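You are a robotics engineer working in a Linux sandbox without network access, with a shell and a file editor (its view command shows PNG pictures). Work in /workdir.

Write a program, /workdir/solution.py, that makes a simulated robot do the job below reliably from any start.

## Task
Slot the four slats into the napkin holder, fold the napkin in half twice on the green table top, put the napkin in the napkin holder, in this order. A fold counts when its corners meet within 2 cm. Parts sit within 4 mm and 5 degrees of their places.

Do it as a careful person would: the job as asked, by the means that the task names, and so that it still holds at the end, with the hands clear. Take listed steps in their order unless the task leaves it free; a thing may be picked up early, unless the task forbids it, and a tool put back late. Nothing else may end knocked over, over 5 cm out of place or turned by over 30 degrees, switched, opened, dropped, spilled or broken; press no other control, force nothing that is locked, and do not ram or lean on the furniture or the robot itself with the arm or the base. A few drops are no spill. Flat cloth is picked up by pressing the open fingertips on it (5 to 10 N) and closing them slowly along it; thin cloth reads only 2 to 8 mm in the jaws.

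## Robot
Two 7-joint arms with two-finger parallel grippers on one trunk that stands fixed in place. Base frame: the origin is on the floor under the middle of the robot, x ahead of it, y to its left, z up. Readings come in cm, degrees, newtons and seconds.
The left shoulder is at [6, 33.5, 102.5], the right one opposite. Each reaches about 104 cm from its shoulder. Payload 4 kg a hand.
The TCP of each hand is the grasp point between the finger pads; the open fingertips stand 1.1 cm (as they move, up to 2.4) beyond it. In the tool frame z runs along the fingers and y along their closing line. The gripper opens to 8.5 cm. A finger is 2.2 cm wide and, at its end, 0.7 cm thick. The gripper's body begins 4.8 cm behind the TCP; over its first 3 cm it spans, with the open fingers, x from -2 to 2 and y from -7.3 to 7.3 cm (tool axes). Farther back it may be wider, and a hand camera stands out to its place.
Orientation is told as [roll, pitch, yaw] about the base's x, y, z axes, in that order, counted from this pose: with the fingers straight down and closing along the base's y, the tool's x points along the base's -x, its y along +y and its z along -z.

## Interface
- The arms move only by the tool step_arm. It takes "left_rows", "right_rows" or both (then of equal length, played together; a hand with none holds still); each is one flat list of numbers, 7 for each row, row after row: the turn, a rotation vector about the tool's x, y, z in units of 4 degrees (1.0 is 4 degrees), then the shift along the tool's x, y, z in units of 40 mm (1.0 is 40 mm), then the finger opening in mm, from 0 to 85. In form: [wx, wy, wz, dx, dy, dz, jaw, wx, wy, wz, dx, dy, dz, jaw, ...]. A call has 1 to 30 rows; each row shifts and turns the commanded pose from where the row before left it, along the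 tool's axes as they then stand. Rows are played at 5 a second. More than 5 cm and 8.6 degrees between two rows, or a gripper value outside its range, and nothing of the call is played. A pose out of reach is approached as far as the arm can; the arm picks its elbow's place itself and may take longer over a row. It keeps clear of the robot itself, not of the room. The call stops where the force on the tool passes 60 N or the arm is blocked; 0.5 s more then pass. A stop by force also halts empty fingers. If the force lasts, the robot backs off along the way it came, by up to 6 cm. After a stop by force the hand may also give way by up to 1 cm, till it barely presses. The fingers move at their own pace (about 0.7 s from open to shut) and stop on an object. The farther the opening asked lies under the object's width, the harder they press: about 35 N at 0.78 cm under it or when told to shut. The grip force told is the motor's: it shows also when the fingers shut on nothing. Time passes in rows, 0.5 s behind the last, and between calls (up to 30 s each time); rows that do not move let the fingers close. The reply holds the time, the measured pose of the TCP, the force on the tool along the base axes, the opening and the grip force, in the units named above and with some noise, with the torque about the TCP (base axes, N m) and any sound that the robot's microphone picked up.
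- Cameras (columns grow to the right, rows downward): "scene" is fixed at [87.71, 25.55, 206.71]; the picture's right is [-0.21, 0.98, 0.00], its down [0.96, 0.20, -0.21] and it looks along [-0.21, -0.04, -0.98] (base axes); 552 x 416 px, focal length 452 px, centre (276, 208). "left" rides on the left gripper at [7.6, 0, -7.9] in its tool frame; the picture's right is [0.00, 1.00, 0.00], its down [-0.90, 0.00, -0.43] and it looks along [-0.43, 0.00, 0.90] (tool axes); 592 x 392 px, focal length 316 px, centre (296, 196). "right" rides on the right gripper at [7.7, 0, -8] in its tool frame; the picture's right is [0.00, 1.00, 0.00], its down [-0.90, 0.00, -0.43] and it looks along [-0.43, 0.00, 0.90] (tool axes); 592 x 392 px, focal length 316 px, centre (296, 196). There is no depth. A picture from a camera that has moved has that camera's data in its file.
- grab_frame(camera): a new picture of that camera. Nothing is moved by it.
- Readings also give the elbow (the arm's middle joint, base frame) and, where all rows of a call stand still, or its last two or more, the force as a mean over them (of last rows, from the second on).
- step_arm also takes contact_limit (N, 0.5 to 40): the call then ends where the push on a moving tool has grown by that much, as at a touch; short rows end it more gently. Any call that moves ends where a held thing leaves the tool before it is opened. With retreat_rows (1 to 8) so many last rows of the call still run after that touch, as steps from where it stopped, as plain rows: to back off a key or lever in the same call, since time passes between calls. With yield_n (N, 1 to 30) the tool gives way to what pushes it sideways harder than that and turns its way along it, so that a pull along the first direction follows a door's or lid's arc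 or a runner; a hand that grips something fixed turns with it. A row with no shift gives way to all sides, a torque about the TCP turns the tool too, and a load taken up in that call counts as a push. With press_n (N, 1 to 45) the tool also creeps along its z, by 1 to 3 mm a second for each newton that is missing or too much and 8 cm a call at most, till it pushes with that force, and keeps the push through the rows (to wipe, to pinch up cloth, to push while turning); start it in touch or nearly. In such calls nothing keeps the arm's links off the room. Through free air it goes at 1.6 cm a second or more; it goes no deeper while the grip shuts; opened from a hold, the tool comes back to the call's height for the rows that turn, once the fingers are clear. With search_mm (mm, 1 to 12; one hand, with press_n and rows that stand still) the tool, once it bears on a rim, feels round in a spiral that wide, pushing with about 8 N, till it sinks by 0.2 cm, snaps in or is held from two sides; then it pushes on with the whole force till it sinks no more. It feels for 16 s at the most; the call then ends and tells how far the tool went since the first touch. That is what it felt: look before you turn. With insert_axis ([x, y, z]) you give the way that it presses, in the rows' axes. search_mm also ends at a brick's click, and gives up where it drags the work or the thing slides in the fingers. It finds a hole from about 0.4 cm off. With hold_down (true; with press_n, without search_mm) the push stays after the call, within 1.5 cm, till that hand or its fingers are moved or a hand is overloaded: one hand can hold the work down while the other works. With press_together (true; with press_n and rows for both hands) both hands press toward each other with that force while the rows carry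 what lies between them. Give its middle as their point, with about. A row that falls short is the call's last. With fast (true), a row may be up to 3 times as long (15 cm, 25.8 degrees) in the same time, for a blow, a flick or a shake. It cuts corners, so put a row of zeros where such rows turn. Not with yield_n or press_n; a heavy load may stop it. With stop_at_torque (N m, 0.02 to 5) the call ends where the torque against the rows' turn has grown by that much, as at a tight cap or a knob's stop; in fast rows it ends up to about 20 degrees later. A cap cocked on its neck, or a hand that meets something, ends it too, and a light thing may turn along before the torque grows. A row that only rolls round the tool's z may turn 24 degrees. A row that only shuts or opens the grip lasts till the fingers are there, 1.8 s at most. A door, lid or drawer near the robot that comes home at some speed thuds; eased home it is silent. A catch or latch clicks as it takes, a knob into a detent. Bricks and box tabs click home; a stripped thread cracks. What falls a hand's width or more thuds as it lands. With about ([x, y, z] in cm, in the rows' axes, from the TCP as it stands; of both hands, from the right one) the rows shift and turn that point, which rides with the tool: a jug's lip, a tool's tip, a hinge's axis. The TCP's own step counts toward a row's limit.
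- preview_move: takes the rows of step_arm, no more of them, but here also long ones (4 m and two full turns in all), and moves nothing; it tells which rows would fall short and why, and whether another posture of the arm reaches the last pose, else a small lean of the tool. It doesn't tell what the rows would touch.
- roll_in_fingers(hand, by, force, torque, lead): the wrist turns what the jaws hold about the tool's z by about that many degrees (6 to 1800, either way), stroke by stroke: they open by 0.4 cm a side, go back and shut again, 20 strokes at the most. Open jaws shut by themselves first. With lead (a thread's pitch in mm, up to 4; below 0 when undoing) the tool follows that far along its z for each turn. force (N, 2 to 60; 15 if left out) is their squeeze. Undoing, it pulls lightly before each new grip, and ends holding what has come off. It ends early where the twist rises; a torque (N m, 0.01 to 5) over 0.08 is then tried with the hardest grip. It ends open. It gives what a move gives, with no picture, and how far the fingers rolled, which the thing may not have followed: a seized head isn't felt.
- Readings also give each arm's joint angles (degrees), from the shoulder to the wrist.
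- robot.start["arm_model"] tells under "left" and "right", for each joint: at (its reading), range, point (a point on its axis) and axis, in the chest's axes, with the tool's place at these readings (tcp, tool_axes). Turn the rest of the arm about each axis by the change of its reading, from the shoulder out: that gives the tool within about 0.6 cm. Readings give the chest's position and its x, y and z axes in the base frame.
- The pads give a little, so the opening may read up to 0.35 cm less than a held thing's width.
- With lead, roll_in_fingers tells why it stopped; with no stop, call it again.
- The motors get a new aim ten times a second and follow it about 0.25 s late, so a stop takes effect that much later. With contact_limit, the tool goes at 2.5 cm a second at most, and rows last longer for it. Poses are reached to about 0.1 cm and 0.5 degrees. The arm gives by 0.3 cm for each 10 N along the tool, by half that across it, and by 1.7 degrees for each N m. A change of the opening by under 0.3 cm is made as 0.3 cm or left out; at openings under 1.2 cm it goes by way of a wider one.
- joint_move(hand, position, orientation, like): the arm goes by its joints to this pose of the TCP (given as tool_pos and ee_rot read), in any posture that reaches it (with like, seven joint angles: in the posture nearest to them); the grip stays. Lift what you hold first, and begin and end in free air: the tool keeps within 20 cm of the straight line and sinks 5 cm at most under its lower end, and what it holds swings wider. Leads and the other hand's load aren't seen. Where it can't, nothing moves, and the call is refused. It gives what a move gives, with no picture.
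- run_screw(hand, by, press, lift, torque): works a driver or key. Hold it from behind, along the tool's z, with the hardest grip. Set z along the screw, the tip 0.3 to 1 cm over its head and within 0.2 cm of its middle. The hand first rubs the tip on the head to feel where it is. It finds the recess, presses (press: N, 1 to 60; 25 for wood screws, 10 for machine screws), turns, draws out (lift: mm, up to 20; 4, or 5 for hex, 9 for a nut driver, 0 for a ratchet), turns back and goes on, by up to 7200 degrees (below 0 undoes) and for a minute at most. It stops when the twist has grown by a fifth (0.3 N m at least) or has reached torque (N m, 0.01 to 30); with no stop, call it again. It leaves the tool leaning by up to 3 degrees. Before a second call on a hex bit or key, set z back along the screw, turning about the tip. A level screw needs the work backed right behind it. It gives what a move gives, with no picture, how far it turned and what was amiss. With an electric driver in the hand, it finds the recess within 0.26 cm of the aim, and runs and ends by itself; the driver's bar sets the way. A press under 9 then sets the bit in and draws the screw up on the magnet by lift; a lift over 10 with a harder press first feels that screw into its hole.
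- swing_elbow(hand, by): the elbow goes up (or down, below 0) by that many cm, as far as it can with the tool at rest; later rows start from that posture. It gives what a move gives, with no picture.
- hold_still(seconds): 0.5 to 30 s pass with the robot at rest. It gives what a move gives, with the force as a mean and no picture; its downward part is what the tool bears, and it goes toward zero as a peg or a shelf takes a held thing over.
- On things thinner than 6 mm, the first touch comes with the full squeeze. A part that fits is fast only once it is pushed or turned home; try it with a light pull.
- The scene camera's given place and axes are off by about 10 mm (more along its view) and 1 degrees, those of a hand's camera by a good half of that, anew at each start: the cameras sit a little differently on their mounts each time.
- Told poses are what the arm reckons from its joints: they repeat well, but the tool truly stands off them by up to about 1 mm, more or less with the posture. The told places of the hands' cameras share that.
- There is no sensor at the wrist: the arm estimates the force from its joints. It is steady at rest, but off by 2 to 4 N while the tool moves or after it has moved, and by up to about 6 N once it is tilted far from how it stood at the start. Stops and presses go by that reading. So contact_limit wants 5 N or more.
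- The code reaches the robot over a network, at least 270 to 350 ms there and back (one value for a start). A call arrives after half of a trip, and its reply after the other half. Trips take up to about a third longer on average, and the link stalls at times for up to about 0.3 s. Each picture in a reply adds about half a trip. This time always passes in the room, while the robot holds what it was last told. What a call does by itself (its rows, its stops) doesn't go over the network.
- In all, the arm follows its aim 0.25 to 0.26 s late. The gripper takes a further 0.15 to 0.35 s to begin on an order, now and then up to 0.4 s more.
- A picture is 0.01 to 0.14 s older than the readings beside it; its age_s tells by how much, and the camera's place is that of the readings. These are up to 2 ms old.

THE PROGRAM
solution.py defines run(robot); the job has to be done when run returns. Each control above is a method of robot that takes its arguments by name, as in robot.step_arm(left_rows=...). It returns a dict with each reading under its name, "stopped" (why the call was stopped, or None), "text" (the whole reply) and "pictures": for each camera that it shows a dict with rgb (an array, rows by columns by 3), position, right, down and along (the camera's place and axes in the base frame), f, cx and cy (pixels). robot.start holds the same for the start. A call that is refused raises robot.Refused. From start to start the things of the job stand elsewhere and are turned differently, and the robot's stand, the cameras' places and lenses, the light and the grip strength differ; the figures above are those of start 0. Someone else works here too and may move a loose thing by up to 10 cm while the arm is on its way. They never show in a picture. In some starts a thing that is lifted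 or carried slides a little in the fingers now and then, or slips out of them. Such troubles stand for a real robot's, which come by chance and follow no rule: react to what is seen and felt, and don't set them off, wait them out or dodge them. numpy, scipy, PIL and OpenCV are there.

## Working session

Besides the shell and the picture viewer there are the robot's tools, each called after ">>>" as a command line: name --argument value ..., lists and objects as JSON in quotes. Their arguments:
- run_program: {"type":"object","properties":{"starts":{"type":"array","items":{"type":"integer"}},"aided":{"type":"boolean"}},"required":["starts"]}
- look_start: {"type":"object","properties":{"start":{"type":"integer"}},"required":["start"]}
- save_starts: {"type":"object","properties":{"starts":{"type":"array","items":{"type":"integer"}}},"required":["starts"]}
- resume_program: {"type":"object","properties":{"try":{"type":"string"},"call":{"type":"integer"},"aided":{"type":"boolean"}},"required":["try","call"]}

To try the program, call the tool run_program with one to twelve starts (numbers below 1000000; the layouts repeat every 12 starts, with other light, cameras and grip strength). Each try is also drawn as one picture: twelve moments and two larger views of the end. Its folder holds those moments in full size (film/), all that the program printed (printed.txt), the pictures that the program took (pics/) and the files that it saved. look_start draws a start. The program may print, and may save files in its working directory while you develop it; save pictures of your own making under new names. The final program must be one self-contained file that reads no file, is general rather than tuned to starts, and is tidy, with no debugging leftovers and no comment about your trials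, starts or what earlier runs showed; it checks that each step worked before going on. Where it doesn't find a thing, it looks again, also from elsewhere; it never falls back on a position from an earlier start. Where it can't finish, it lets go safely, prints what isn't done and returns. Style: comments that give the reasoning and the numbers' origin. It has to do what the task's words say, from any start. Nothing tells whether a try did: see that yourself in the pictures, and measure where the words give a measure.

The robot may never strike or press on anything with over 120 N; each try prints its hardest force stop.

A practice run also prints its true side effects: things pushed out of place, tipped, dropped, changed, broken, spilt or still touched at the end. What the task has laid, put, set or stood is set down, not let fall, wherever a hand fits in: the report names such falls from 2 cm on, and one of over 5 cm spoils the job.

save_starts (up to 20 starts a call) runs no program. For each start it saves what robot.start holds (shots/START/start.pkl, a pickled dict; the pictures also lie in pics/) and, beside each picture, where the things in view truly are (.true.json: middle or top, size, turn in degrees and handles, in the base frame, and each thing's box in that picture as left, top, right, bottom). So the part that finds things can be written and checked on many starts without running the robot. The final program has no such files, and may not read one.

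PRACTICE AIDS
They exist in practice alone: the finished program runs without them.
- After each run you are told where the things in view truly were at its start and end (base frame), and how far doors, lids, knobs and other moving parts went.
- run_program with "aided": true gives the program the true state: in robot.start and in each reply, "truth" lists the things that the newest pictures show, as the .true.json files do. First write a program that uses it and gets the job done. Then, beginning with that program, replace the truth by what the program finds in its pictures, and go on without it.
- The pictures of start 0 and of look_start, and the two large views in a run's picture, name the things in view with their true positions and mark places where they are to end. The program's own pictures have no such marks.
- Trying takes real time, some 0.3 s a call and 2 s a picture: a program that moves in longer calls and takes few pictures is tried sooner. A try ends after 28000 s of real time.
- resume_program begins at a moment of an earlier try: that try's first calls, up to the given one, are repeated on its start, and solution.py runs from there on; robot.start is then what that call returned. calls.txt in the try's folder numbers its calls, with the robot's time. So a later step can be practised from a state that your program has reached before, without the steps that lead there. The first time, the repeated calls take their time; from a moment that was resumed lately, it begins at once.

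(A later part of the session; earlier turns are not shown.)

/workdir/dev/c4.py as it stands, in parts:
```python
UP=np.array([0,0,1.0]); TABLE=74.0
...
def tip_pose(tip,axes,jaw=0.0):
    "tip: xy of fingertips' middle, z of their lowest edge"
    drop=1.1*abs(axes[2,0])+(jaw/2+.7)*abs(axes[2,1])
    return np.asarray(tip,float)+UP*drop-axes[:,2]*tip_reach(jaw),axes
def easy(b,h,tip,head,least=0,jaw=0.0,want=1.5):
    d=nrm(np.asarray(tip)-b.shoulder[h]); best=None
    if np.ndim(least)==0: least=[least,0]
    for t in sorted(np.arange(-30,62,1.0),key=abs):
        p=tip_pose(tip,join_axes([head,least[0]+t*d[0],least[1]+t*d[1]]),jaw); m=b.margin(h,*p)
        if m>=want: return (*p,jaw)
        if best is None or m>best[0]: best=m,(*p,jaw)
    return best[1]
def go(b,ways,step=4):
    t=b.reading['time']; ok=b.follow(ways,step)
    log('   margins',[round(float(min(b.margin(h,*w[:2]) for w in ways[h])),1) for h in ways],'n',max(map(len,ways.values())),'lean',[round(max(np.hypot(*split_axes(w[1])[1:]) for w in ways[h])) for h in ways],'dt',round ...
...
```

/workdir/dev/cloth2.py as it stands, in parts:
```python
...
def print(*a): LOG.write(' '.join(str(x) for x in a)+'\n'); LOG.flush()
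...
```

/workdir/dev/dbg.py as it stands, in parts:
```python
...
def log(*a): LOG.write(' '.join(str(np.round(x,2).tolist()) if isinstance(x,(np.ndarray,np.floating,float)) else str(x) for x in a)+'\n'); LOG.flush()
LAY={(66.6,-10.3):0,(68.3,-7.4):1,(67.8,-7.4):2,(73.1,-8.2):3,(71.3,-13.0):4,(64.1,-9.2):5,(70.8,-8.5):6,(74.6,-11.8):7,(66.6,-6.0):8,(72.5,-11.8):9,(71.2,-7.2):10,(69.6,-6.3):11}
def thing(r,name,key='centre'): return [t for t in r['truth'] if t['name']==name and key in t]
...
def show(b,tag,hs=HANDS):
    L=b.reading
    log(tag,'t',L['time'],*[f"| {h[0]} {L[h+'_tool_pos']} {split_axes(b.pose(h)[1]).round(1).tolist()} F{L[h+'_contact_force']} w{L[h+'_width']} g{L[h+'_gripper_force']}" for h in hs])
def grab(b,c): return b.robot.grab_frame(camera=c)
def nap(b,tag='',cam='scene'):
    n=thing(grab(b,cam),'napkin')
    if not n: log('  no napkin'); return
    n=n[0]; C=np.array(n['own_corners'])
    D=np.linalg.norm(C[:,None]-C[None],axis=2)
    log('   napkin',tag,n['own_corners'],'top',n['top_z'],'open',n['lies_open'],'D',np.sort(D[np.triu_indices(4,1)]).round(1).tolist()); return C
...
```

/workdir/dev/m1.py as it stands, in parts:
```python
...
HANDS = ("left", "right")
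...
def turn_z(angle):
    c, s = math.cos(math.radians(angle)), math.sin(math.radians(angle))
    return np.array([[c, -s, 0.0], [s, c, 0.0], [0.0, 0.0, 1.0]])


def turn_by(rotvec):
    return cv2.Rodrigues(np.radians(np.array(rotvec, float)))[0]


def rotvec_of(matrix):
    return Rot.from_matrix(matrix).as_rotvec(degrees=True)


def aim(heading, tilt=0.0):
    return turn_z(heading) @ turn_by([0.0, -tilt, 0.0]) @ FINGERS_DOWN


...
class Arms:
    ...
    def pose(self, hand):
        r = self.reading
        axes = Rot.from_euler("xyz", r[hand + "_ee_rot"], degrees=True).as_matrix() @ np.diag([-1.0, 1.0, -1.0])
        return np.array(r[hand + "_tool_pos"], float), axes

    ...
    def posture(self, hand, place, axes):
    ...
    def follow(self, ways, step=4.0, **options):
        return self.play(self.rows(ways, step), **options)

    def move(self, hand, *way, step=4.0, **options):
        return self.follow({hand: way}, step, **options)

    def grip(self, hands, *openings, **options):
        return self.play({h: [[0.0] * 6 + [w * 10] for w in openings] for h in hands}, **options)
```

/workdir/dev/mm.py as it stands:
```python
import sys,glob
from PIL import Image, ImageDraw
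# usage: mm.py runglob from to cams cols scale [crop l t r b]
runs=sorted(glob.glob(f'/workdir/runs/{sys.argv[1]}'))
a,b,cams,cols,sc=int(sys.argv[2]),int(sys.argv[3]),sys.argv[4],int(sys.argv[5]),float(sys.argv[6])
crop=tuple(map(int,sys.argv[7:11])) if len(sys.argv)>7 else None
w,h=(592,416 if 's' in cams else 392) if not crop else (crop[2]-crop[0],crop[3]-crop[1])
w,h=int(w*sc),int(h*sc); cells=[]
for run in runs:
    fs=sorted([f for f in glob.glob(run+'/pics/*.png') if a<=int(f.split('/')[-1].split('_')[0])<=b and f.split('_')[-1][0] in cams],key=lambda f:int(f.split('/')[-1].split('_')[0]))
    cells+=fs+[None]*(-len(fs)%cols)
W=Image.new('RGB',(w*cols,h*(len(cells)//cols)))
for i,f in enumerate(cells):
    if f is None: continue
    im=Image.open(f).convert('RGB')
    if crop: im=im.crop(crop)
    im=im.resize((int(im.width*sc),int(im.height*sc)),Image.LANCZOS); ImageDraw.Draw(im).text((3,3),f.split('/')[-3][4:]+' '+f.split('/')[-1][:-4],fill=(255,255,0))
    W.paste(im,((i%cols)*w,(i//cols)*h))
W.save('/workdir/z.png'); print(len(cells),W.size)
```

```bash
cd /workdir && cat > dev/sum2.py <<'E'
import sys,glob,re,ast,numpy as np
for d in sorted(glob.glob(f'/workdir/runs/{sys.argv[1]}*'),key=lambda s:int(s.split('start')[-1])):
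    out=[]
    for l in open(d+'/log.txt'):
        if l.startswith('variant'): print('==',d.split('_')[-1],l.strip())
        m=re.match(r'\s*napkin (\S+) (\[\[.*\]\]) top',l)
        if m and any(re.fullmatch(p,m[1]) for p in sys.argv[2:]):
            C=np.array(ast.literal_eval(m[2])); C[:,2]-=74
            print('  ',m[1].ljust(8),' | '.join(' '.join(f'{x:.1f}' for x in c) for c in C))
        if '>' in l and 'stop' in sys.argv[2:]: print(l.rstrip()[:140])
E
python3 dev/sum2.py 013 f1swept f1down f1open f1 f2swept stop
```

```text
== start0 variant 0 0 8 3.3
   f1swept  53.1 42.4 0.1 | 51.9 10.1 0.1 | 80.4 8.7 0.1 | 81.3 41.0 0.1
   f1down   86.1 23.8 0.2 | 55.0 25.4 0.2 | 54.0 29.5 0.1 | 85.7 28.8 0.1
   f1       86.2 23.7 0.4 | 55.6 26.1 0.2 | 54.1 29.9 0.1 | 85.8 28.7 0.1
   f2swept  85.8 24.6 0.3 | 58.2 26.9 1.3 | 55.9 27.8 2.9 | 85.8 28.6 0.1
     > 83.3 right hand out of reach, approached as far as the arm can: row 3 (row 3: joint 4 at its end (1 is at the shoulder); short by 1.1
== start1 variant 1 1 8 3.3
   f1swept  61.7 45.8 1.0 | 61.0 13.7 0.7 | 89.5 12.3 0.1 | 90.4 44.6 0.1
   f1down   86.7 25.2 1.0 | 54.6 25.4 0.5 | 54.0 28.7 0.1 | 86.3 27.9 0.1
   f1open   86.1 27.4 0.9 | 54.6 27.1 0.2 | 53.9 29.0 0.1 | 86.2 27.8 0.1
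     > 48.0 right hand out of reach, approached as far as the arm can: row 3 (row 3: joint 4 at its end (1 is at the shoulder); short by 1.0
   f1       86.0 27.7 0.7 | 54.6 27.1 0.2 | 53.9 29.0 0.1 | 86.2 27.8 0.1
   f2swept  85.6 27.9 0.8 | 57.6 25.8 1.0 | 54.5 28.7 0.1 | 85.8 27.9 0.1
     > 80.5 right hand out of reach, approached as far as the arm can: row 3 (row 3: joint 4 at its end (1 is at the shoulder); short by 1.1
== start2 variant 2 1 12 3.3
   f1swept  63.8 42.9 0.7 | 62.2 11.1 0.5 | 90.4 8.7 0.1 | 92.2 41.0 0.1
   f1down   84.5 25.2 0.8 | 53.4 27.6 0.5 | 53.0 33.8 0.1 | 84.2 27.3 0.1
   f1open   84.5 26.5 0.4 | 53.3 29.7 0.2 | 53.1 34.3 0.1 | 84.1 27.8 0.1
     > 50.5 right hand out of reach, approached as far as the arm can: row 2 (row 2: joint 4 at its end (1 is at the shoulder); short by 0.5
   f1       84.5 26.5 0.4 | 53.3 29.7 0.2 | 53.1 34.3 0.1 | 84.1 27.8 0.1
   f2swept  84.3 26.5 0.5 | 55.1 29.9 1.3 | 53.4 32.6 0.5 | 83.9 27.7 0.1
     > 83.6 right hand out of reach, approached as far as the arm can: row 3 (row 3: joint 4 at its end (1 is at the shoulder); short by 0.7
== start3 variant 3 1 8 3.6
   f1swept  57.4 41.7 1.1 | 57.1 9.7 1.0 | 85.7 8.7 0.1 | 85.8 41.1 0.1
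   f1down   85.3 24.6 0.9 | 53.8 27.0 0.5 | 53.1 32.0 0.1 | 85.2 29.4 0.1
   f1open   85.1 26.3 0.3 | 53.9 28.9 0.2 | 53.0 31.9 0.1 | 85.2 29.4 0.1
     > 47.3 right hand out of reach, approached as far as the arm can: row 2 (row 2: joint 4 at its end (1 is at the shoulder); short by 0.4
   f1       85.1 26.3 0.3 | 53.9 28.9 0.2 | 53.0 31.9 0.1 | 85.2 29.4 0.1
   f2swept  84.9 26.2 0.3 | 56.8 28.1 3.9 | 54.6 30.2 0.3 | 85.0 29.4 0.1
     > 79.8 right hand out of reach, approached as far as the arm can: row 3 (row 3: joint 4 at its end (1 is at the shoulder); short by 1.1
     > 88.4 right hand out of reach, approached as far as the arm can: row 2 (row 2: joint 4 at its end (1 is at the shoulder); short by 1.7
     > 89.7 right hand out of reach, approached as far as the arm can: row 2 (row 2: joint 4 at its end (1 is at the shoulder); short by 0.9
== start4 variant 4 2 8 3.3
   f1swept  60.2 39.6 0.4 | 61.5 8.8 0.1 | 90.9 9.0 0.1 | 89.0 41.3 0.1
   f1down   83.6 25.3 0.3 | 52.7 24.8 0.1 | 51.9 28.3 0.1 | 84.2 27.9 0.1
   f1open   83.1 27.2 0.4 | 53.2 25.3 0.2 | 51.9 28.4 0.1 | 84.1 28.3 0.1
     > 47.1 right hand out of reach, approached as far as the arm can: row 2 (row 2: joint 4 at its end (1 is at the shoulder); short by 0.7
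     > 49.9 right hand out of reach, approached as far as the arm can: row 5 (row 5: joint 4 at its end (1 is at the shoulder); short by 2.0
   f1       83.1 27.2 0.4 | 53.1 25.3 0.2 | 51.9 28.4 0.1 | 84.1 28.3 0.1
   f2swept  82.9 27.1 0.4 | 55.8 26.3 2.0 | 55.0 28.1 1.5 | 84.0 28.2 0.1
     > 79.8 right hand out of reach, approached as far as the arm can: row 2 (row 2: joint 4 at its end (1 is at the shoulder); short by 0.7
     > 89.0 right hand out of reach, approached as far as the arm can: row 4 (row 4: joint 4 at its end (1 is at the shoulder); short by 2.4
     > 90.6 right hand out of reach, approached as far as the arm can: row 3 (row 3: joint 4 at its end (1 is at the shoulder); short by 1.0
     > 92.4 right hand out of reach, approached as far as the arm can: row 5 (row 5: joint 4 at its end (1 is at the shoulder); short by 0.0
== start5 variant 5 2 12 3.3
   f1swept  57.0 41.6 0.6 | 55.3 10.6 0.1 | 85.4 8.8 0.1 | 85.7 41.2 0.1
   f1down   85.1 27.4 0.6 | 56.3 27.8 0.2 | 52.9 29.4 0.1 | 85.3 29.8 0.1
   f1open   84.8 29.1 0.2 | 53.8 29.3 0.2 | 53.0 29.4 0.1 | 85.1 30.1 0.1
     > 48.9 right hand out of reach, approached as far as the arm can: row 3 (row 3: joint 4 at its end (1 is at the shoulder); short by 1.0
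   f1       84.8 29.2 0.2 | 53.8 29.3 0.2 | 53.0 29.4 0.1 | 85.1 30.1 0.1
   f2swept  84.0 29.9 0.2 | 56.6 29.3 1.4 | 56.6 29.3 0.7 | 84.3 30.7 0.1
     > 81.1 right hand out of reach, approached as far as the arm can: row 2 (row 2: joint 4 at its end (1 is at the shoulder); short by 0.7
     > 92.0 right hand out of reach, approached as far as the arm can: row 2 (row 2: joint 4 at its end (1 is at the shoulder); short by 0.9
     > 93.6 right hand out of reach, approached as far as the arm can: row 4 (row 4: joint 4 at its end (1 is at the shoulder); short by 0.0
== start6 variant 6 1 6 3.3
   f1swept  57.1 41.8 1.2 | 56.9 9.7 1.0 | 85.7 8.9 0.1 | 85.6 41.3 0.1
   f1down   85.4 27.2 0.8 | 53.4 26.0 0.4 | 52.9 29.6 0.1 | 85.2 29.6 0.1
   f1open   85.1 29.2 0.7 | 53.5 28.7 0.3 | 53.0 30.0 0.1 | 85.2 29.8 0.1
     > 47.3 right hand out of reach, approached as far as the arm can: row 2 (row 2: joint 4 at its end (1 is at the shoulder); short by 0.6
   f1       85.1 29.2 0.7 | 53.5 28.7 0.3 | 53.0 30.0 0.1 | 85.2 29.8 0.1
   f2swept  85.0 29.1 0.7 | 56.3 28.5 1.7 | 54.6 29.5 0.5 | 85.1 29.6 0.1
     > 80.2 right hand out of reach, approached as far as the arm can: row 3 (row 3: joint 4 at its end (1 is at the shoulder); short by 0.9
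== start7 variant 7 0 12 3.6
   f1swept  53.0 43.2 0.1 | 52.1 10.9 0.1 | 80.6 9.7 0.1 | 81.2 42.1 0.1
   f1down   85.5 26.9 0.7 | 53.1 26.1 0.2 | 52.8 29.8 0.1 | 85.2 29.4 0.1
   f1       84.9 31.5 0.3 | 53.0 29.0 0.2 | 52.5 29.8 0.1 | 84.7 32.3 0.1
   f2swept  84.4 31.7 0.2 | 56.2 29.2 1.6 | 56.2 30.1 1.2 | 84.1 32.5 0.1
     > 82.9 right hand out of reach, approached as far as the arm can: row 2 (row 2: joint 4 at its end (1 is at the shoulder); short by 0.7
== start8 variant 8 1 8 3.0
   f1swept  60.1 40.9 1.0 | 61.4 8.8 1.0 | 90.3 9.4 0.1 | 88.8 41.7 0.1
   f1down   85.6 27.3 0.8 | 53.4 26.2 0.6 | 53.1 29.8 0.1 | 85.1 29.4 0.1
   f1open   84.8 29.9 0.6 | 53.2 28.3 0.6 | 53.1 30.2 0.1 | 85.2 29.4 0.1
     > 47.1 right hand out of reach, approached as far as the arm can: row 3 (row 3: joint 4 at its end (1 is at the shoulder); short by 1.0
   f1       84.8 30.0 0.5 | 53.2 28.3 0.6 | 53.1 30.2 0.1 | 85.2 29.4 0.1
   f2swept  84.4 30.1 0.5 | 56.2 27.9 2.0 | 53.5 29.3 0.1 | 84.9 29.5 0.1
     > 79.6 right hand out of reach, approached as far as the arm can: row 3 (row 3: joint 4 at its end (1 is at the shoulder); short by 1.1
== start9 variant 9 2 8 3.6
   f1swept  57.2 41.8 1.1 | 56.1 10.4 0.1 | 85.4 8.5 0.1 | 85.9 40.9 0.1
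   f1down   85.8 26.5 1.0 | 55.3 27.7 0.2 | 53.4 29.4 0.1 | 85.8 29.1 0.1
   f1open   85.3 28.8 0.5 | 53.8 29.0 0.2 | 53.3 29.7 0.1 | 85.6 29.0 0.1
     > 47.6 right hand out of reach, approached as far as the arm can: row 3 (row 3: joint 4 at its end (1 is at the shoulder); short by 1.0
   f1       85.3 28.8 0.5 | 53.8 29.0 0.2 | 53.3 29.7 0.1 | 85.6 29.0 0.1
   f2swept  85.0 29.0 0.5 | 56.9 29.2 1.4 | 57.0 29.6 1.0 | 85.3 29.3 0.1
     > 79.9 right hand out of reach, approached as far as the arm can: row 2 (row 2: joint 4 at its end (1 is at the shoulder); short by 0.9
     > 91.0 right hand out of reach, approached as far as the arm can: row 1 (row 1: joint 4 at its end (1 is at the shoulder); short by 0.9
     > 93.0 right hand out of reach, approached as far as the arm can: row 5 (row 5: joint 4 at its end (1 is at the shoulder); short by 0.0
     > 94.6 right hand out of reach, approached as far as the arm can: row 1 (row 1: joint 4 at its end (1 is at the shoulder); short by 0.3
== start10 variant 10 1 16 3.3
   f1swept  60.6 39.8 0.4 | 60.0 7.9 0.3 | 88.3 7.0 0.1 | 88.4 39.3 0.1
   f1down   85.7 25.5 0.9 | 53.7 25.2 0.4 | 53.3 29.0 0.1 | 85.6 28.3 0.1
   f1open   85.4 27.6 1.0 | 53.8 28.0 0.3 | 53.5 29.8 0.1 | 85.5 28.5 0.1
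     > 47.9 right hand out of reach, approached as far as the arm can: row 3 (row 3: joint 4 at its end (1 is at the shoulder); short by 1.1
   f1       85.4 27.7 1.0 | 53.8 28.0 0.3 | 53.5 29.8 0.1 | 85.5 28.5 0.1
   f2swept  85.2 27.6 0.7 | 56.9 27.7 2.5 | 56.5 29.5 0.5 | 85.3 28.1 0.1
     > 81.2 right hand out of reach, approached as far as the arm can: row 2 (row 2: joint 4 at its end (1 is at the shoulder); short by 0.7
     > 90.5 right hand out of reach, approached as far as the arm can: row 4 (row 4: joint 4 at its end (1 is at the shoulder); short by 0.9
     > 92.2 right hand out of reach, approached as far as the arm can: row 4 (row 4: joint 4 at its end (1 is at the shoulder); short by 1.0
     > 93.9 right hand out of reach, approached as far as the arm can: row 4 (row 4: joint 4 at its end (1 is at the shoulder); short by 0.0
== start11 variant 11 0 8 3.0
   f1swept  55.9 41.8 0.1 | 55.4 9.5 0.1 | 84.1 8.9 0.1 | 84.0 41.3 0.1
   f1down   85.7 26.3 0.1 | 53.7 26.3 0.2 | 53.2 30.4 0.1 | 85.5 29.4 0.1
   f1       85.4 30.2 0.1 | 53.7 28.7 0.2 | 52.9 30.2 0.1 | 85.2 31.0 0.1
   f2swept  85.1 30.3 0.1 | 56.3 27.8 2.1 | 53.0 29.5 0.1 | 84.9 31.1 0.1
     > 79.7 right hand out of reach, approached as far as the arm can: row 3 (row 3: joint 4 at its end (1 is at the shoulder); short by 1.1
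```

```bash
cd /workdir && ls runs/013_start1/pics runs/013_start0/pics runs/013_start5/pics | grep png | tr '\n' ' '; echo; grep -h "closed\|pressed" runs/013_start{1,8,5,10}/log.txt | cut -c1-190; python3 dev/sum2.py 013 f2half f2down f2open f2 f3swept f3hang | head -70
```

```text
000_left.png 000_right.png 000_scene.png 010_left.png 011_right.png 017_left.png 020_left.png 021_right.png 024_left.png 025_right.png 030_left.png 031_right.png 040_left.png 041_right.png 044_left.png 045_right.png 048_left.png 049_right.png 051_left.png 052_right.png 056_left.png 057_right.png 067_left.png 068_right.png 070_left.png 074_left.png 077_left.png 079_left.png 080_right.png 084_left.png 085_right.png 000_left.png 000_right.png 000_scene.png 010_left.png 011_right.png 017_left.png 020_left.png 021_right.png 024_left.png 025_right.png 027_left.png 028_right.png 032_left.png 033_right.png 042_left.png 043_right.png 046_left.png 047_right.png 050_left.png 051_right.png 053_left.png 054_right.png 058_left.png 059_right.png 000_left.png 000_right.png 000_scene.png 010_left.png 011_right.png 017_left.png 020_left.png 021_right.png 024_left.png 025_right.png 027_left.png 028_right.png 032_left.png 033_right.png 042_left.png 043_right.png 046_left.png 047_right.png 050_left.png 051_right.png 053_left.png 054_right.png 058_left.png 059_right.png 069_left.png 070_right.png 072_left.png 076_left.png 079_left.png 081_left.png 082_right.png 086_left.png 087_right.png 
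pressed t 10.0 | l [59.62, 44.2, 76.17] [88.4, 0.8, -0.0] F[0.6, -2.0, 7.2] w4.39 g0.9 | r [59.13, 15.24, 76.25] [88.6, 0.8, 0.2] F[0.8, -3.2, 7.8] w4.35 g0.9
closed t 12.8 | l [61.7, 44.17, 76.45] [88.9, 0.4, -0.3] F[-2.5, -1.1, 9.1] w0.2 g10.9 | r [61.15, 15.36, 76.52] [88.7, 0.5, 0.3] F[-1.5, -0.3, 8.1] w0.2 g15.1
pressed t 61.0 | l [55.33, 25.53, 76.21] [89.4, 0.5, 0.1] F[2.2, -0.2, 7.9] w4.76 g2.0 | r [55.24, 13.43, 76.18] [-90.8, 0.7, 0.4] F[0.3, -0.9, 7.8] w4.76 g1.0
closed t 63.8 | l [57.64, 25.43, 76.56] [89.2, 0.5, 0.1] F[0.2, -0.7, 7.9] w0.17 g45.0 | r [57.45, 13.65, 76.52] [-90.5, 0.3, 0.9] F[-2.0, 0.3, 9.7] w0.24 g6.8
pressed t 10.0 | l [58.45, 39.24, 76.28] [92.3, 0.8, 0.0] F[-1.8, 0.5, 8.1] w4.12 g1.7 | r [59.62, 10.33, 76.31] [92.4, 0.8, 0.3] F[0.5, -0.2, 7.9] w4.08 g1.4
closed t 12.7 | l [60.42, 39.25, 76.53] [92.3, 0.4, 0.0] F[-2.9, -1.2, 9.6] w0.2 g13.3 | r [61.41, 10.6, 76.53] [92.7, 0.2, 0.6] F[-2.0, 0.5, 9.4] w0.2 g33.9
pressed t 59.9 | l [54.34, 26.71, 76.31] [90.7, 0.5, 0.2] F[0.4, 0.3, 6.9] w4.2 g0.9 | r [54.42, 14.54, 76.28] [-89.0, 0.8, -0.1] F[0.0, 0.2, 7.4] w4.24 g1.1
closed t 62.5 | l [56.3, 26.67, 76.56] [90.8, 0.2, 0.0] F[-3.1, -1.7, 8.5] w0.24 g10.8 | r [56.37, 14.82, 76.52] [-88.7, 0.5, 0.3] F[-2.2, 3.6, 8.8] w0.24 g34.1
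pressed t 10.3 | l [55.68, 40.3, 76.48] [89.7, 0.2, -0.3] F[-1.1, 1.2, 12.3] w3.04 g1.4 | r [55.53, 11.19, 76.46] [89.6, 0.3, -0.0] F[-1.4, -2.8, 11.4] w3.04 g0.4
closed t 13.1 | l [57.16, 40.21, 76.55] [89.7, 0.4, -0.3] F[-0.9, 0.7, 12.0] w0.15 g36.6 | r [57.05, 11.51, 76.54] [90.0, 0.4, 0.5] F[-0.7, 0.5, 11.5] w0.15 g36.7
pressed t 61.8 | l [54.68, 27.73, 76.19] [90.5, 0.8, 0.0] F[0.6, 1.7, 11.2] w4.89 g2.9 | r [54.56, 15.64, 76.18] [-89.3, 0.8, 0.1] F[2.3, -1.5, 10.4] w4.76 g1.9
closed t 64.6 | l [56.89, 27.64, 76.58] [90.7, 0.4, 0.1] F[-1.9, 0.4, 13.3] w0.48 g4.9 | r [56.72, 15.86, 76.54] [-89.4, 0.4, 0.3] F[-1.7, -0.4, 11.6] w0.36 g36.6
pressed t 93.6 | l [70.84, 30.07, 76.12] [0.4, 0.4, -0.6] F[-0.5, -0.4, 8.1] w5.64 g2.9 | r [58.19, 30.01, 76.99] [0.8, 26.5, 0.6] F[0.7, 0.0, 0.8] w5.56 g0.0
closed t 97.5 | l [70.99, 27.6, 76.69] [0.8, 0.5, 0.2] F[-0.6, 2.4, 11.7] w0.36 g37.2 | r [59.02, 27.54, 76.68] [0.5, 26.7, 1.3] F[1.6, 2.9, 13.0] w0.76 g20.4
pressed t 9.9 | l [58.68, 38.46, 76.21] [88.9, 0.5, 0.1] F[-1.3, -1.0, 15.7] w4.47 g3.4 | r [58.01, 9.55, 76.24] [88.7, 0.8, 0.3] F[-1.7, -2.4, 14.3] w4.39 g3.1
closed t 12.8 | l [60.7, 38.45, 76.47] [88.6, 0.6, 0.1] F[-4.0, -0.3, 16.4] w0.81 g6.7 | r [60.0, 9.81, 76.46] [88.8, 0.7, 0.7] F[-4.3, 0.5, 16.6] w0.68 g5.1
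pressed t 60.5 | l [54.95, 26.34, 76.2] [88.6, 0.7, 0.3] F[-1.6, 3.0, 15.8] w4.76 g4.8 | r [54.55, 14.34, 76.18] [-91.4, 0.6, 0.5] F[-1.5, -2.3, 15.6] w4.73 g3.4
closed t 64.0 | l [57.1, 26.22, 76.55] [88.4, 0.6, 0.2] F[-2.6, -1.5, 16.2] w0.39 g13.9 | r [56.64, 14.63, 76.54] [-90.9, 0.8, 0.8] F[-4.8, 0.6, 15.9] w0.68 g4.3
pressed t 93.9 | l [71.21, 29.38, 76.15] [-1.5, 0.8, -0.7] F[-2.0, -1.6, 13.2] w5.15 g3.8 | r [58.43, 29.58, 76.41] [-1.2, 26.5, 0.2] F[0.7, 0.5, 4.7] w5.04 g0.4
closed t 96.9 | l [71.32, 27.46, 76.64] [-1.3, 1.2, -0.0] F[-0.3, 3.3, 17.2] w0.65 g3.6 | r [58.6, 27.49, 76.64] [-1.3, 26.5, 0.3] F[-3.8, 1.6, 15.1] w0.16 g35.6
== start0 variant 0 0 8 3.3
   f2half   74.0 24.2 0.3 | 52.6 27.0 13.1 | 52.9 27.1 14.5 | 73.8 28.2 0.1
   f2down   74.5 23.9 0.2 | 70.8 27.2 0.8 | 70.6 26.9 2.5 | 74.3 27.9 0.1
   f2open   75.1 23.8 0.2 | 72.7 26.5 2.7 | 71.4 26.7 3.2 | 75.0 27.8 0.1
   f2       75.1 23.9 0.1 | 74.3 26.2 2.2 | 74.2 27.2 1.0 | 75.0 27.8 0.1
   f3swept  73.8 24.5 0.3 | 73.6 23.1 3.6 | 73.0 23.2 2.1 | 72.9 25.0 1.9
   f3hang   73.7 20.7 18.2 | 73.4 19.3 21.7 | 72.8 19.5 20.2 | 66.8 27.7 9.7
== start1 variant 1 1 8 3.3
   f2half   73.9 29.9 0.8 | 52.1 25.7 13.0 | 48.7 18.1 2.2 | 74.1 29.8 0.1
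   f2down   72.9 31.3 1.2 | 70.7 28.4 0.5 | 61.4 19.3 2.0 | 74.2 29.8 0.1
   f2open   73.6 31.5 1.1 | 72.1 28.8 2.4 | 61.9 19.3 1.9 | 74.6 29.8 0.1
   f2       73.6 31.5 1.1 | 72.3 28.8 2.4 | 61.9 19.3 1.9 | 74.6 29.8 0.1
== start2 variant 2 1 12 3.3
   f2half   75.1 28.4 0.5 | 52.1 30.3 13.5 | 50.0 32.7 12.8 | 74.7 29.1 0.1
   f2down   74.8 29.1 0.2 | 70.6 29.6 1.2 | 68.9 32.5 0.5 | 74.7 29.5 0.1
   f2open   75.3 28.1 0.1 | 74.3 30.2 2.3 | 74.7 33.1 2.6 | 75.0 29.5 0.1
   f2       75.3 28.0 0.1 | 74.6 30.1 2.2 | 74.8 33.0 2.5 | 75.0 29.5 0.1
== start3 variant 3 1 8 3.6
   f2half   74.6 27.8 0.4 | 52.5 28.4 15.9 | 50.1 30.2 12.2 | 74.8 30.9 0.1
   f2down   73.7 29.2 0.9 | 71.4 28.8 3.3 | 69.1 31.1 0.3 | 74.1 31.5 0.1
   f2open   74.3 29.2 0.6 | 75.2 29.2 1.2 | 74.6 32.0 1.8 | 74.6 31.4 0.1
   f2       74.3 29.3 0.1 | 75.3 29.3 0.4 | 75.0 31.9 1.4 | 74.6 31.4 0.1
   f3swept  74.3 29.3 0.1 | 75.3 29.3 0.4 | 75.0 31.9 1.4 | 74.6 31.4 0.1
   f3hang   74.3 29.3 0.1 | 75.3 29.3 0.4 | 75.0 31.9 1.4 | 74.6 31.4 0.1
== start4 variant 4 2 8 3.3
   f2half   72.4 29.7 0.4 | 51.7 26.0 13.8 | 50.6 27.5 13.3 | 73.4 30.8 0.1
   f2down   73.1 32.8 0.1 | 69.5 30.9 1.3 | 68.6 32.6 1.3 | 74.5 31.7 0.1
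   f2open   73.7 32.7 0.1 | 73.1 31.5 2.0 | 71.8 33.3 1.9 | 75.1 31.4 0.1
   f2       73.7 32.7 0.1 | 73.1 31.6 1.9 | 73.1 33.2 1.3 | 75.1 31.4 0.1
   f3swept  73.7 32.6 0.1 | 72.6 28.8 2.1 | 71.0 28.8 2.5 | 75.1 31.5 0.1
   f3hang   74.0 32.7 0.1 | 72.8 24.5 19.7 | 71.4 24.6 20.4 | 75.2 31.5 0.1
== start5 variant 5 2 12 3.3
   f2half   73.3 29.5 0.2 | 51.9 29.3 13.7 | 51.9 29.3 12.9 | 73.7 30.3 0.1
   f2down   72.4 32.0 0.2 | 70.3 29.6 1.2 | 70.2 29.6 0.7 | 72.9 31.0 0.1
   f2open   72.4 32.2 0.1 | 73.3 29.9 1.9 | 72.2 29.9 2.0 | 73.0 31.1 0.1
   f2       72.4 32.2 0.1 | 73.3 29.9 1.9 | 72.2 29.9 2.1 | 73.0 31.1 0.1
   f3swept  72.6 27.6 0.8 | 73.8 27.5 2.4 | 73.5 27.3 1.8 | 71.4 29.9 0.1
   f3hang   72.9 23.8 19.1 | 74.1 23.7 20.7 | 73.7 23.6 20.1 | 57.6 24.0 6.0
== start6 variant 6 1 6 3.3
   f2half   73.6 30.9 0.7 | 51.6 28.4 13.4 | 49.3 18.3 1.8 | 73.5 31.2 0.1
   f2down   72.9 32.0 1.9 | 70.0 30.6 0.9 | 58.1 19.1 0.8 | 73.6 31.0 0.1
   f2open   73.7 32.2 0.5 | 72.4 29.8 2.8 | 58.3 19.0 0.9 | 73.7 30.9 0.1
   f2       73.7 32.2 0.6 | 72.5 29.8 2.8 | 58.8 19.0 0.8 | 73.7 30.9 0.1
== start7 variant 7 0 12 3.6
   f2half   73.0 31.9 0.3 | 51.3 28.7 13.6 | 51.2 29.5 13.2 | 72.7 32.7 0.1
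   f2down   72.1 33.7 0.2 | 69.5 31.6 1.3 | 69.4 32.5 0.9 | 72.1 33.5 0.1
   f2open   72.3 33.9 0.2 | 71.9 32.1 2.2 | 70.6 32.7 2.0 | 72.3 33.4 0.1
   f2       72.3 33.9 0.2 | 71.9 32.1 2.3 | 70.7 32.7 2.1 | 72.3 33.4 0.1
   f3swept  71.8 29.9 0.8 | 72.7 30.7 2.4 | 70.4 29.3 2.4 | 71.2 31.0 0.1
   f3hang   56.7 25.7 1.4 | 65.7 33.5 1.1 | 70.9 25.4 20.7 | 56.2 21.6 8.0
== start8 variant 8 1 8 3.0
   f2half   73.6 31.1 0.6 | 51.9 27.6 13.8 | 48.3 20.2 3.9 | 74.0 30.5 0.1
   f2down   73.6 31.9 0.1 | 70.5 30.1 1.4 | 63.4 24.7 2.6 | 73.7 30.1 0.1
   f2open   73.8 32.0 0.1 | 72.2 30.5 2.2 | 63.0 25.3 1.0 | 73.9 30.1 0.1
   f2       73.8 32.0 0.1 | 72.2 30.5 2.2 | 63.0 25.3 1.1 | 73.9 30.1 0.1
== start9 variant 9 2 8 3.6
   f2half   73.5 30.1 0.5 | 51.9 29.2 13.3 | 51.9 29.6 13.0 | 73.8 30.4 0.1
   f2down   74.5 31.1 0.1 | 70.1 30.4 0.7 | 70.1 30.8 0.4 | 75.0 30.1 0.1
   f2open   75.2 31.0 0.1 | 74.1 29.1 2.6 | 72.8 30.4 2.1 | 75.6 29.8 0.1
   f2       75.2 31.0 0.1 | 75.0 29.4 2.3 | 73.0 30.4 2.0 | 75.6 29.8 0.1
   f3swept  74.9 31.7 0.1 | 75.6 29.6 2.0 | 72.3 29.0 2.9 | 75.4 30.4 0.1
   f3hang   74.9 31.7 0.1 | 75.6 29.8 2.0 | 72.4 25.0 20.9 | 75.4 30.5 0.1
== start10 variant 10 1 16 3.3
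   f2half   73.9 29.3 0.8 | 52.0 27.6 15.0 | 51.5 29.4 12.9 | 74.0 29.8 0.1
   f2down   73.0 30.8 0.3 | 70.6 29.1 2.5 | 70.1 30.8 0.4 | 73.3 30.2 0.1
   f2open   73.3 31.1 0.2 | 74.2 29.7 0.6 | 72.5 30.9 1.9 | 73.6 30.2 0.1
   f2       73.3 31.0 0.2 | 74.2 29.7 0.6 | 72.5 30.9 1.9 | 73.6 30.2 0.1
   f3swept  72.8 27.9 0.1 | 73.4 27.2 2.1 | 72.5 27.2 3.0 | 72.5 29.4 0.1
   f3hang   62.9 29.6 0.1 | 73.7 23.4 20.8 | 72.8 23.4 21.7 | 57.1 22.1 5.8
== start11 variant 11 0 8 3.0
```

```bash
cd /workdir && python3 dev/mm.py '013_start[59]' 27 72 l 4 0.68
```

```text
24 (1608, 1596)
```

View /workdir/z.png

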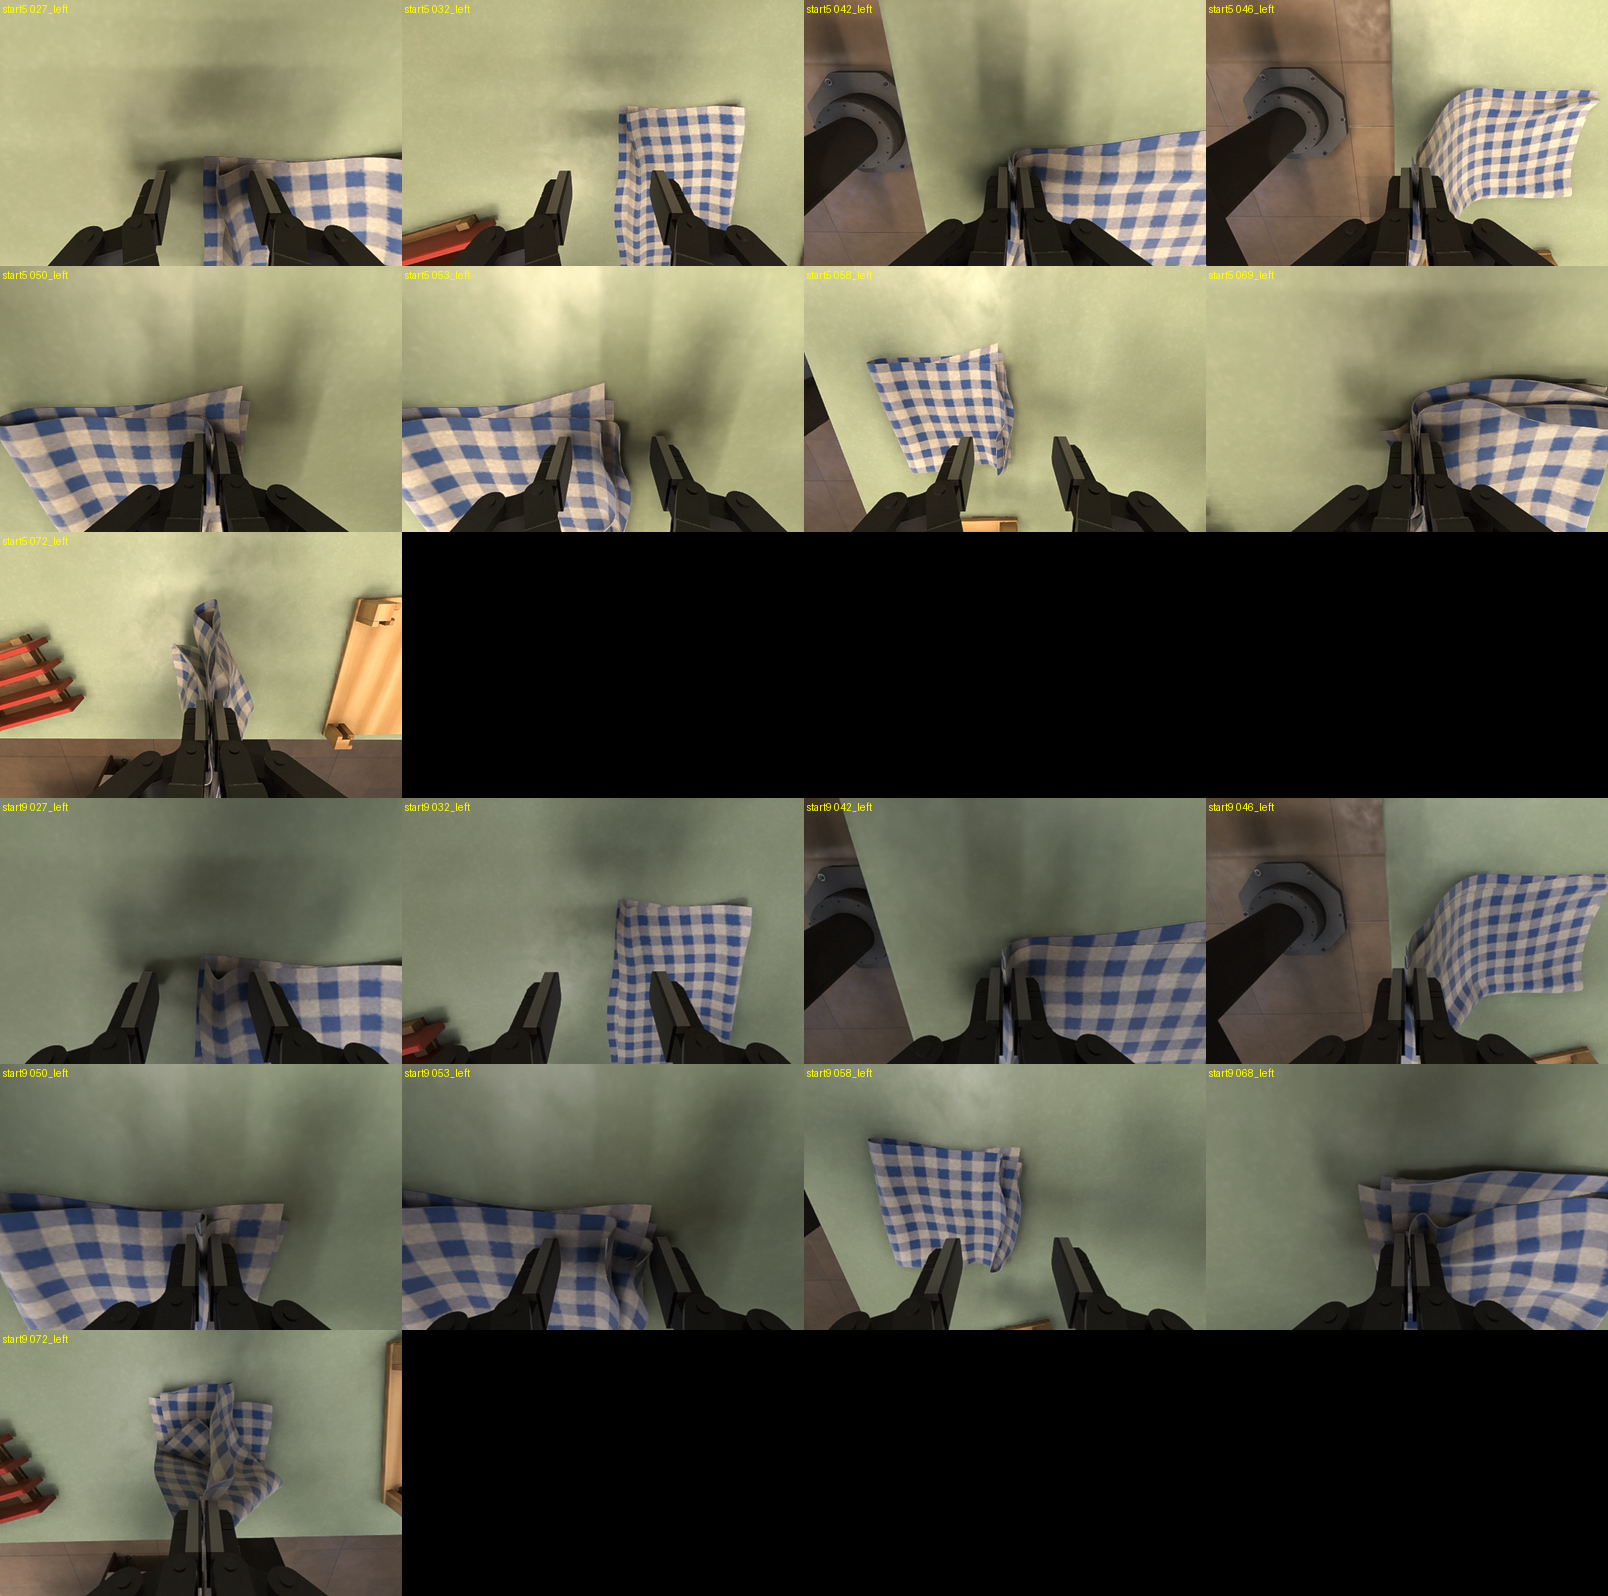

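```bash
cd /workdir && cat > dev/e14.py <<'E'
X=np.array([1.,0,0]); Y=np.array([0,1.,0]); RIM=50.3
def rim_axes(head,t,s):
    "closing line in the x-z plane, raised by t; s: fingers point toward +y"
    return turn_by([0,-t,0])@turn_by([s,0,0])@aim(head)
def run(robot):
    b=Arms(robot)
    Hd=thing(robot.start,'napkin holder')[0]
    L=LAY[tuple(Hd['centre'][:2])]
    C=np.array(thing(robot.start,'napkin')[0]['own_corners']); c=C.mean(0)
    def corner(sx,sy): return C[np.argmax((C-c)@[sx,sy,0])]
    E={'left':corner(-1,1)-Y*1.6,'right':corner(-1,-1)+Y*1.6}
    H={'left':-90,'right':90}
    b.follow({'left':[([50,45,98],aim(-90,0))],'right':[([50,5,98],aim(90,10))]})
    if L==3:
        for h,y,ss in (('left',41,(0,-15,-30,-45)),('left',27,(0,-15,-30,-45)),('right',11,(0,15)),('right',27,(0,15)),('right',41,(0,15,30))):
            for t in (30,45,60):
                for s in ss:
                    R=rim_axes(H[h],t,s); p=np.array([50,y,74.3])-R[:,2]*2.4; p0,R0=b.pose(h)
                    r=robot.preview_move(**{h+'_rows':[*(rotvec_of(R0.T@R)/4),*(R0.T@(p-p0)/4),50]})
                    log(h,y,t,s,np.array(b.posture(h,p,R)).round(),(r['text'] if isinstance(r,dict) else str(r))[:260].replace('\n',' '))
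        return
    G={h:E[h]+X*6 for h in E}
    go(b,{h:[easy(b,h,G[h]+UP*6,H[h]),(*tip_pose(G[h]+UP*.3,aim(H[h])),0)] for h in E})
    b.grip(HANDS,0,0,0,0,0,press_n=6); show(b,'pressed'); last={h:RIM-E[h][0] for h in E}
    for o in (1,1.6,2.2,2.8,3.4,4.0):
        pp={h:b.pose(h) for h in HANDS}
        b.follow({h:[(pp[h][0]-X*(o-last[h]),pp[h][1])] for h in HANDS},.8,press_n=6); last={h:o for h in E}
        show(b,'at %s'%o); nap(b,'o%s'%o,'left')
    grab(b,'right')
    pp={h:b.pose(h) for h in HANDS}
    b.follow({h:[(pp[h][0]+UP*3,pp[h][1]),(pp[h][0]+UP*8,pp[h][1],5)] for h in HANDS},2); nap(b,'free','left')
    R=turn_z(0)@rim_axes(-90,45,-55); b.move('left',(np.array([45,46,78]),R,6)); grab(b,'left')
E
cat dev/m1.py dev/dbg.py dev/c4.py dev/e14.py > solution.py && python3 dev/mock.py 1 5 | cut -c1-140
```

```text
1 ok 13 calls 36 s ['[11.6, -2.3]']
5 ok 13 calls 34 s ['[9.1, 2.8]']
```

>>> run_program --starts '[3,5]' --aided true

```text
start 3: the program ran to its end; ended at 23 s after 47 calls; force stops 0; side effects: none; picture: runs/014_start3/film.png
truly, at the start (base frame, cm): napkin holder middle [73.1, -8.2, 76.1], turned 153.0 degrees; side slat middle [64.3, 61.3, 76.6], turned -123.0 degrees; side slat middle [67.1, 59.5, 76.6], turned -123.0 degrees; side slat middle [70.0, 57.6, 76.6], turned -123.0 degrees; side slat middle [72.9, 55.8, 76.6], turned -123.0 degrees; napkin middle [70.3, 25.0, 74.0], its own corners [[53.8, 41.9, 74.1], [53.6, 9.5, 74.1], [85.9, 8.7, 74.1], [86.1, 41.0, 74.1]], 100% lying open; green table top top [79.8, 25.0, 74.0], turned -90.0 degrees; napkin holder top [73.1, -8.2, 75.0], turned 153.0 degrees
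truly, at the end (base frame, cm): napkin holder middle [73.1, -8.2, 76.1], turned 153.0 degrees; side slat middle [64.3, 61.3, 76.6], turned -123.0 degrees; side slat middle [67.1, 59.5, 76.6], turned -123.0 degrees; side slat middle [70.0, 57.6, 76.6], turned -123.0 degrees; side slat middle [72.9, 55.8, 76.6], turned -123.0 degrees; napkin middle [70.3, 25.0, 74.0], its own corners [[53.8, 41.9, 74.1], [53.6, 9.5, 74.1], [85.9, 8.7, 74.1], [86.1, 41.0, 74.1]], 100% lying open; green table top top [79.8, 25.0, 74.0], turned -90.0 degrees; napkin holder top [73.1, -8.2, 75.0], turned 153.0 degrees; slotted block middle [68.6, 58.6, 74.9], turned -123.0 degrees

start 5: the program ran to its end; ended at 39 s after 22 calls; force stops 0; side effects: none; picture: runs/014_start5/film.png
truly, at the start (base frame, cm): napkin holder middle [64.1, -9.2, 76.1], turned 2.0 degrees; side slat middle [57.2, 52.8, 76.6], turned -73.0 degrees; side slat middle [60.4, 53.8, 76.6], turned -73.0 degrees; side slat middle [63.7, 54.8, 76.6], turned -73.0 degrees; side slat middle [66.9, 55.8, 76.6], turned -73.0 degrees; napkin middle [70.3, 24.9, 74.0], its own corners [[53.8, 41.9, 74.1], [53.6, 9.5, 74.1], [85.9, 8.6, 74.1], [86.2, 41.0, 74.1]], 100% lying open; green table top top [79.8, 25.0, 74.0], turned -90.0 degrees; napkin holder top [64.1, -9.2, 75.0], turned 2.0 degrees; slotted block middle [62.1, 54.3, 74.9], turned -73.0 degrees
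truly, at the end (base frame, cm): napkin holder middle [64.1, -9.2, 76.1], turned 2.0 degrees; side slat middle [57.2, 52.8, 76.6], turned -73.0 degrees; side slat middle [60.4, 53.8, 76.6], turned -73.0 degrees; side slat middle [63.7, 54.8, 76.6], turned -73.0 degrees; side slat middle [66.9, 55.8, 76.6], turned -73.0 degrees; napkin middle [63.1, 25.0, 73.9], its own corners [[48.4, 41.7, 71.2], [48.0, 9.7, 71.2], [78.7, 8.9, 74.1], [78.7, 41.2, 74.1]], 100% lying open; green table top top [79.8, 25.0, 74.0], turned -90.0 degrees; napkin holder top [64.1, -9.2, 75.0], turned 2.0 degrees; slotted block middle [62.1, 54.3, 74.9], turned -73.0 degrees
```

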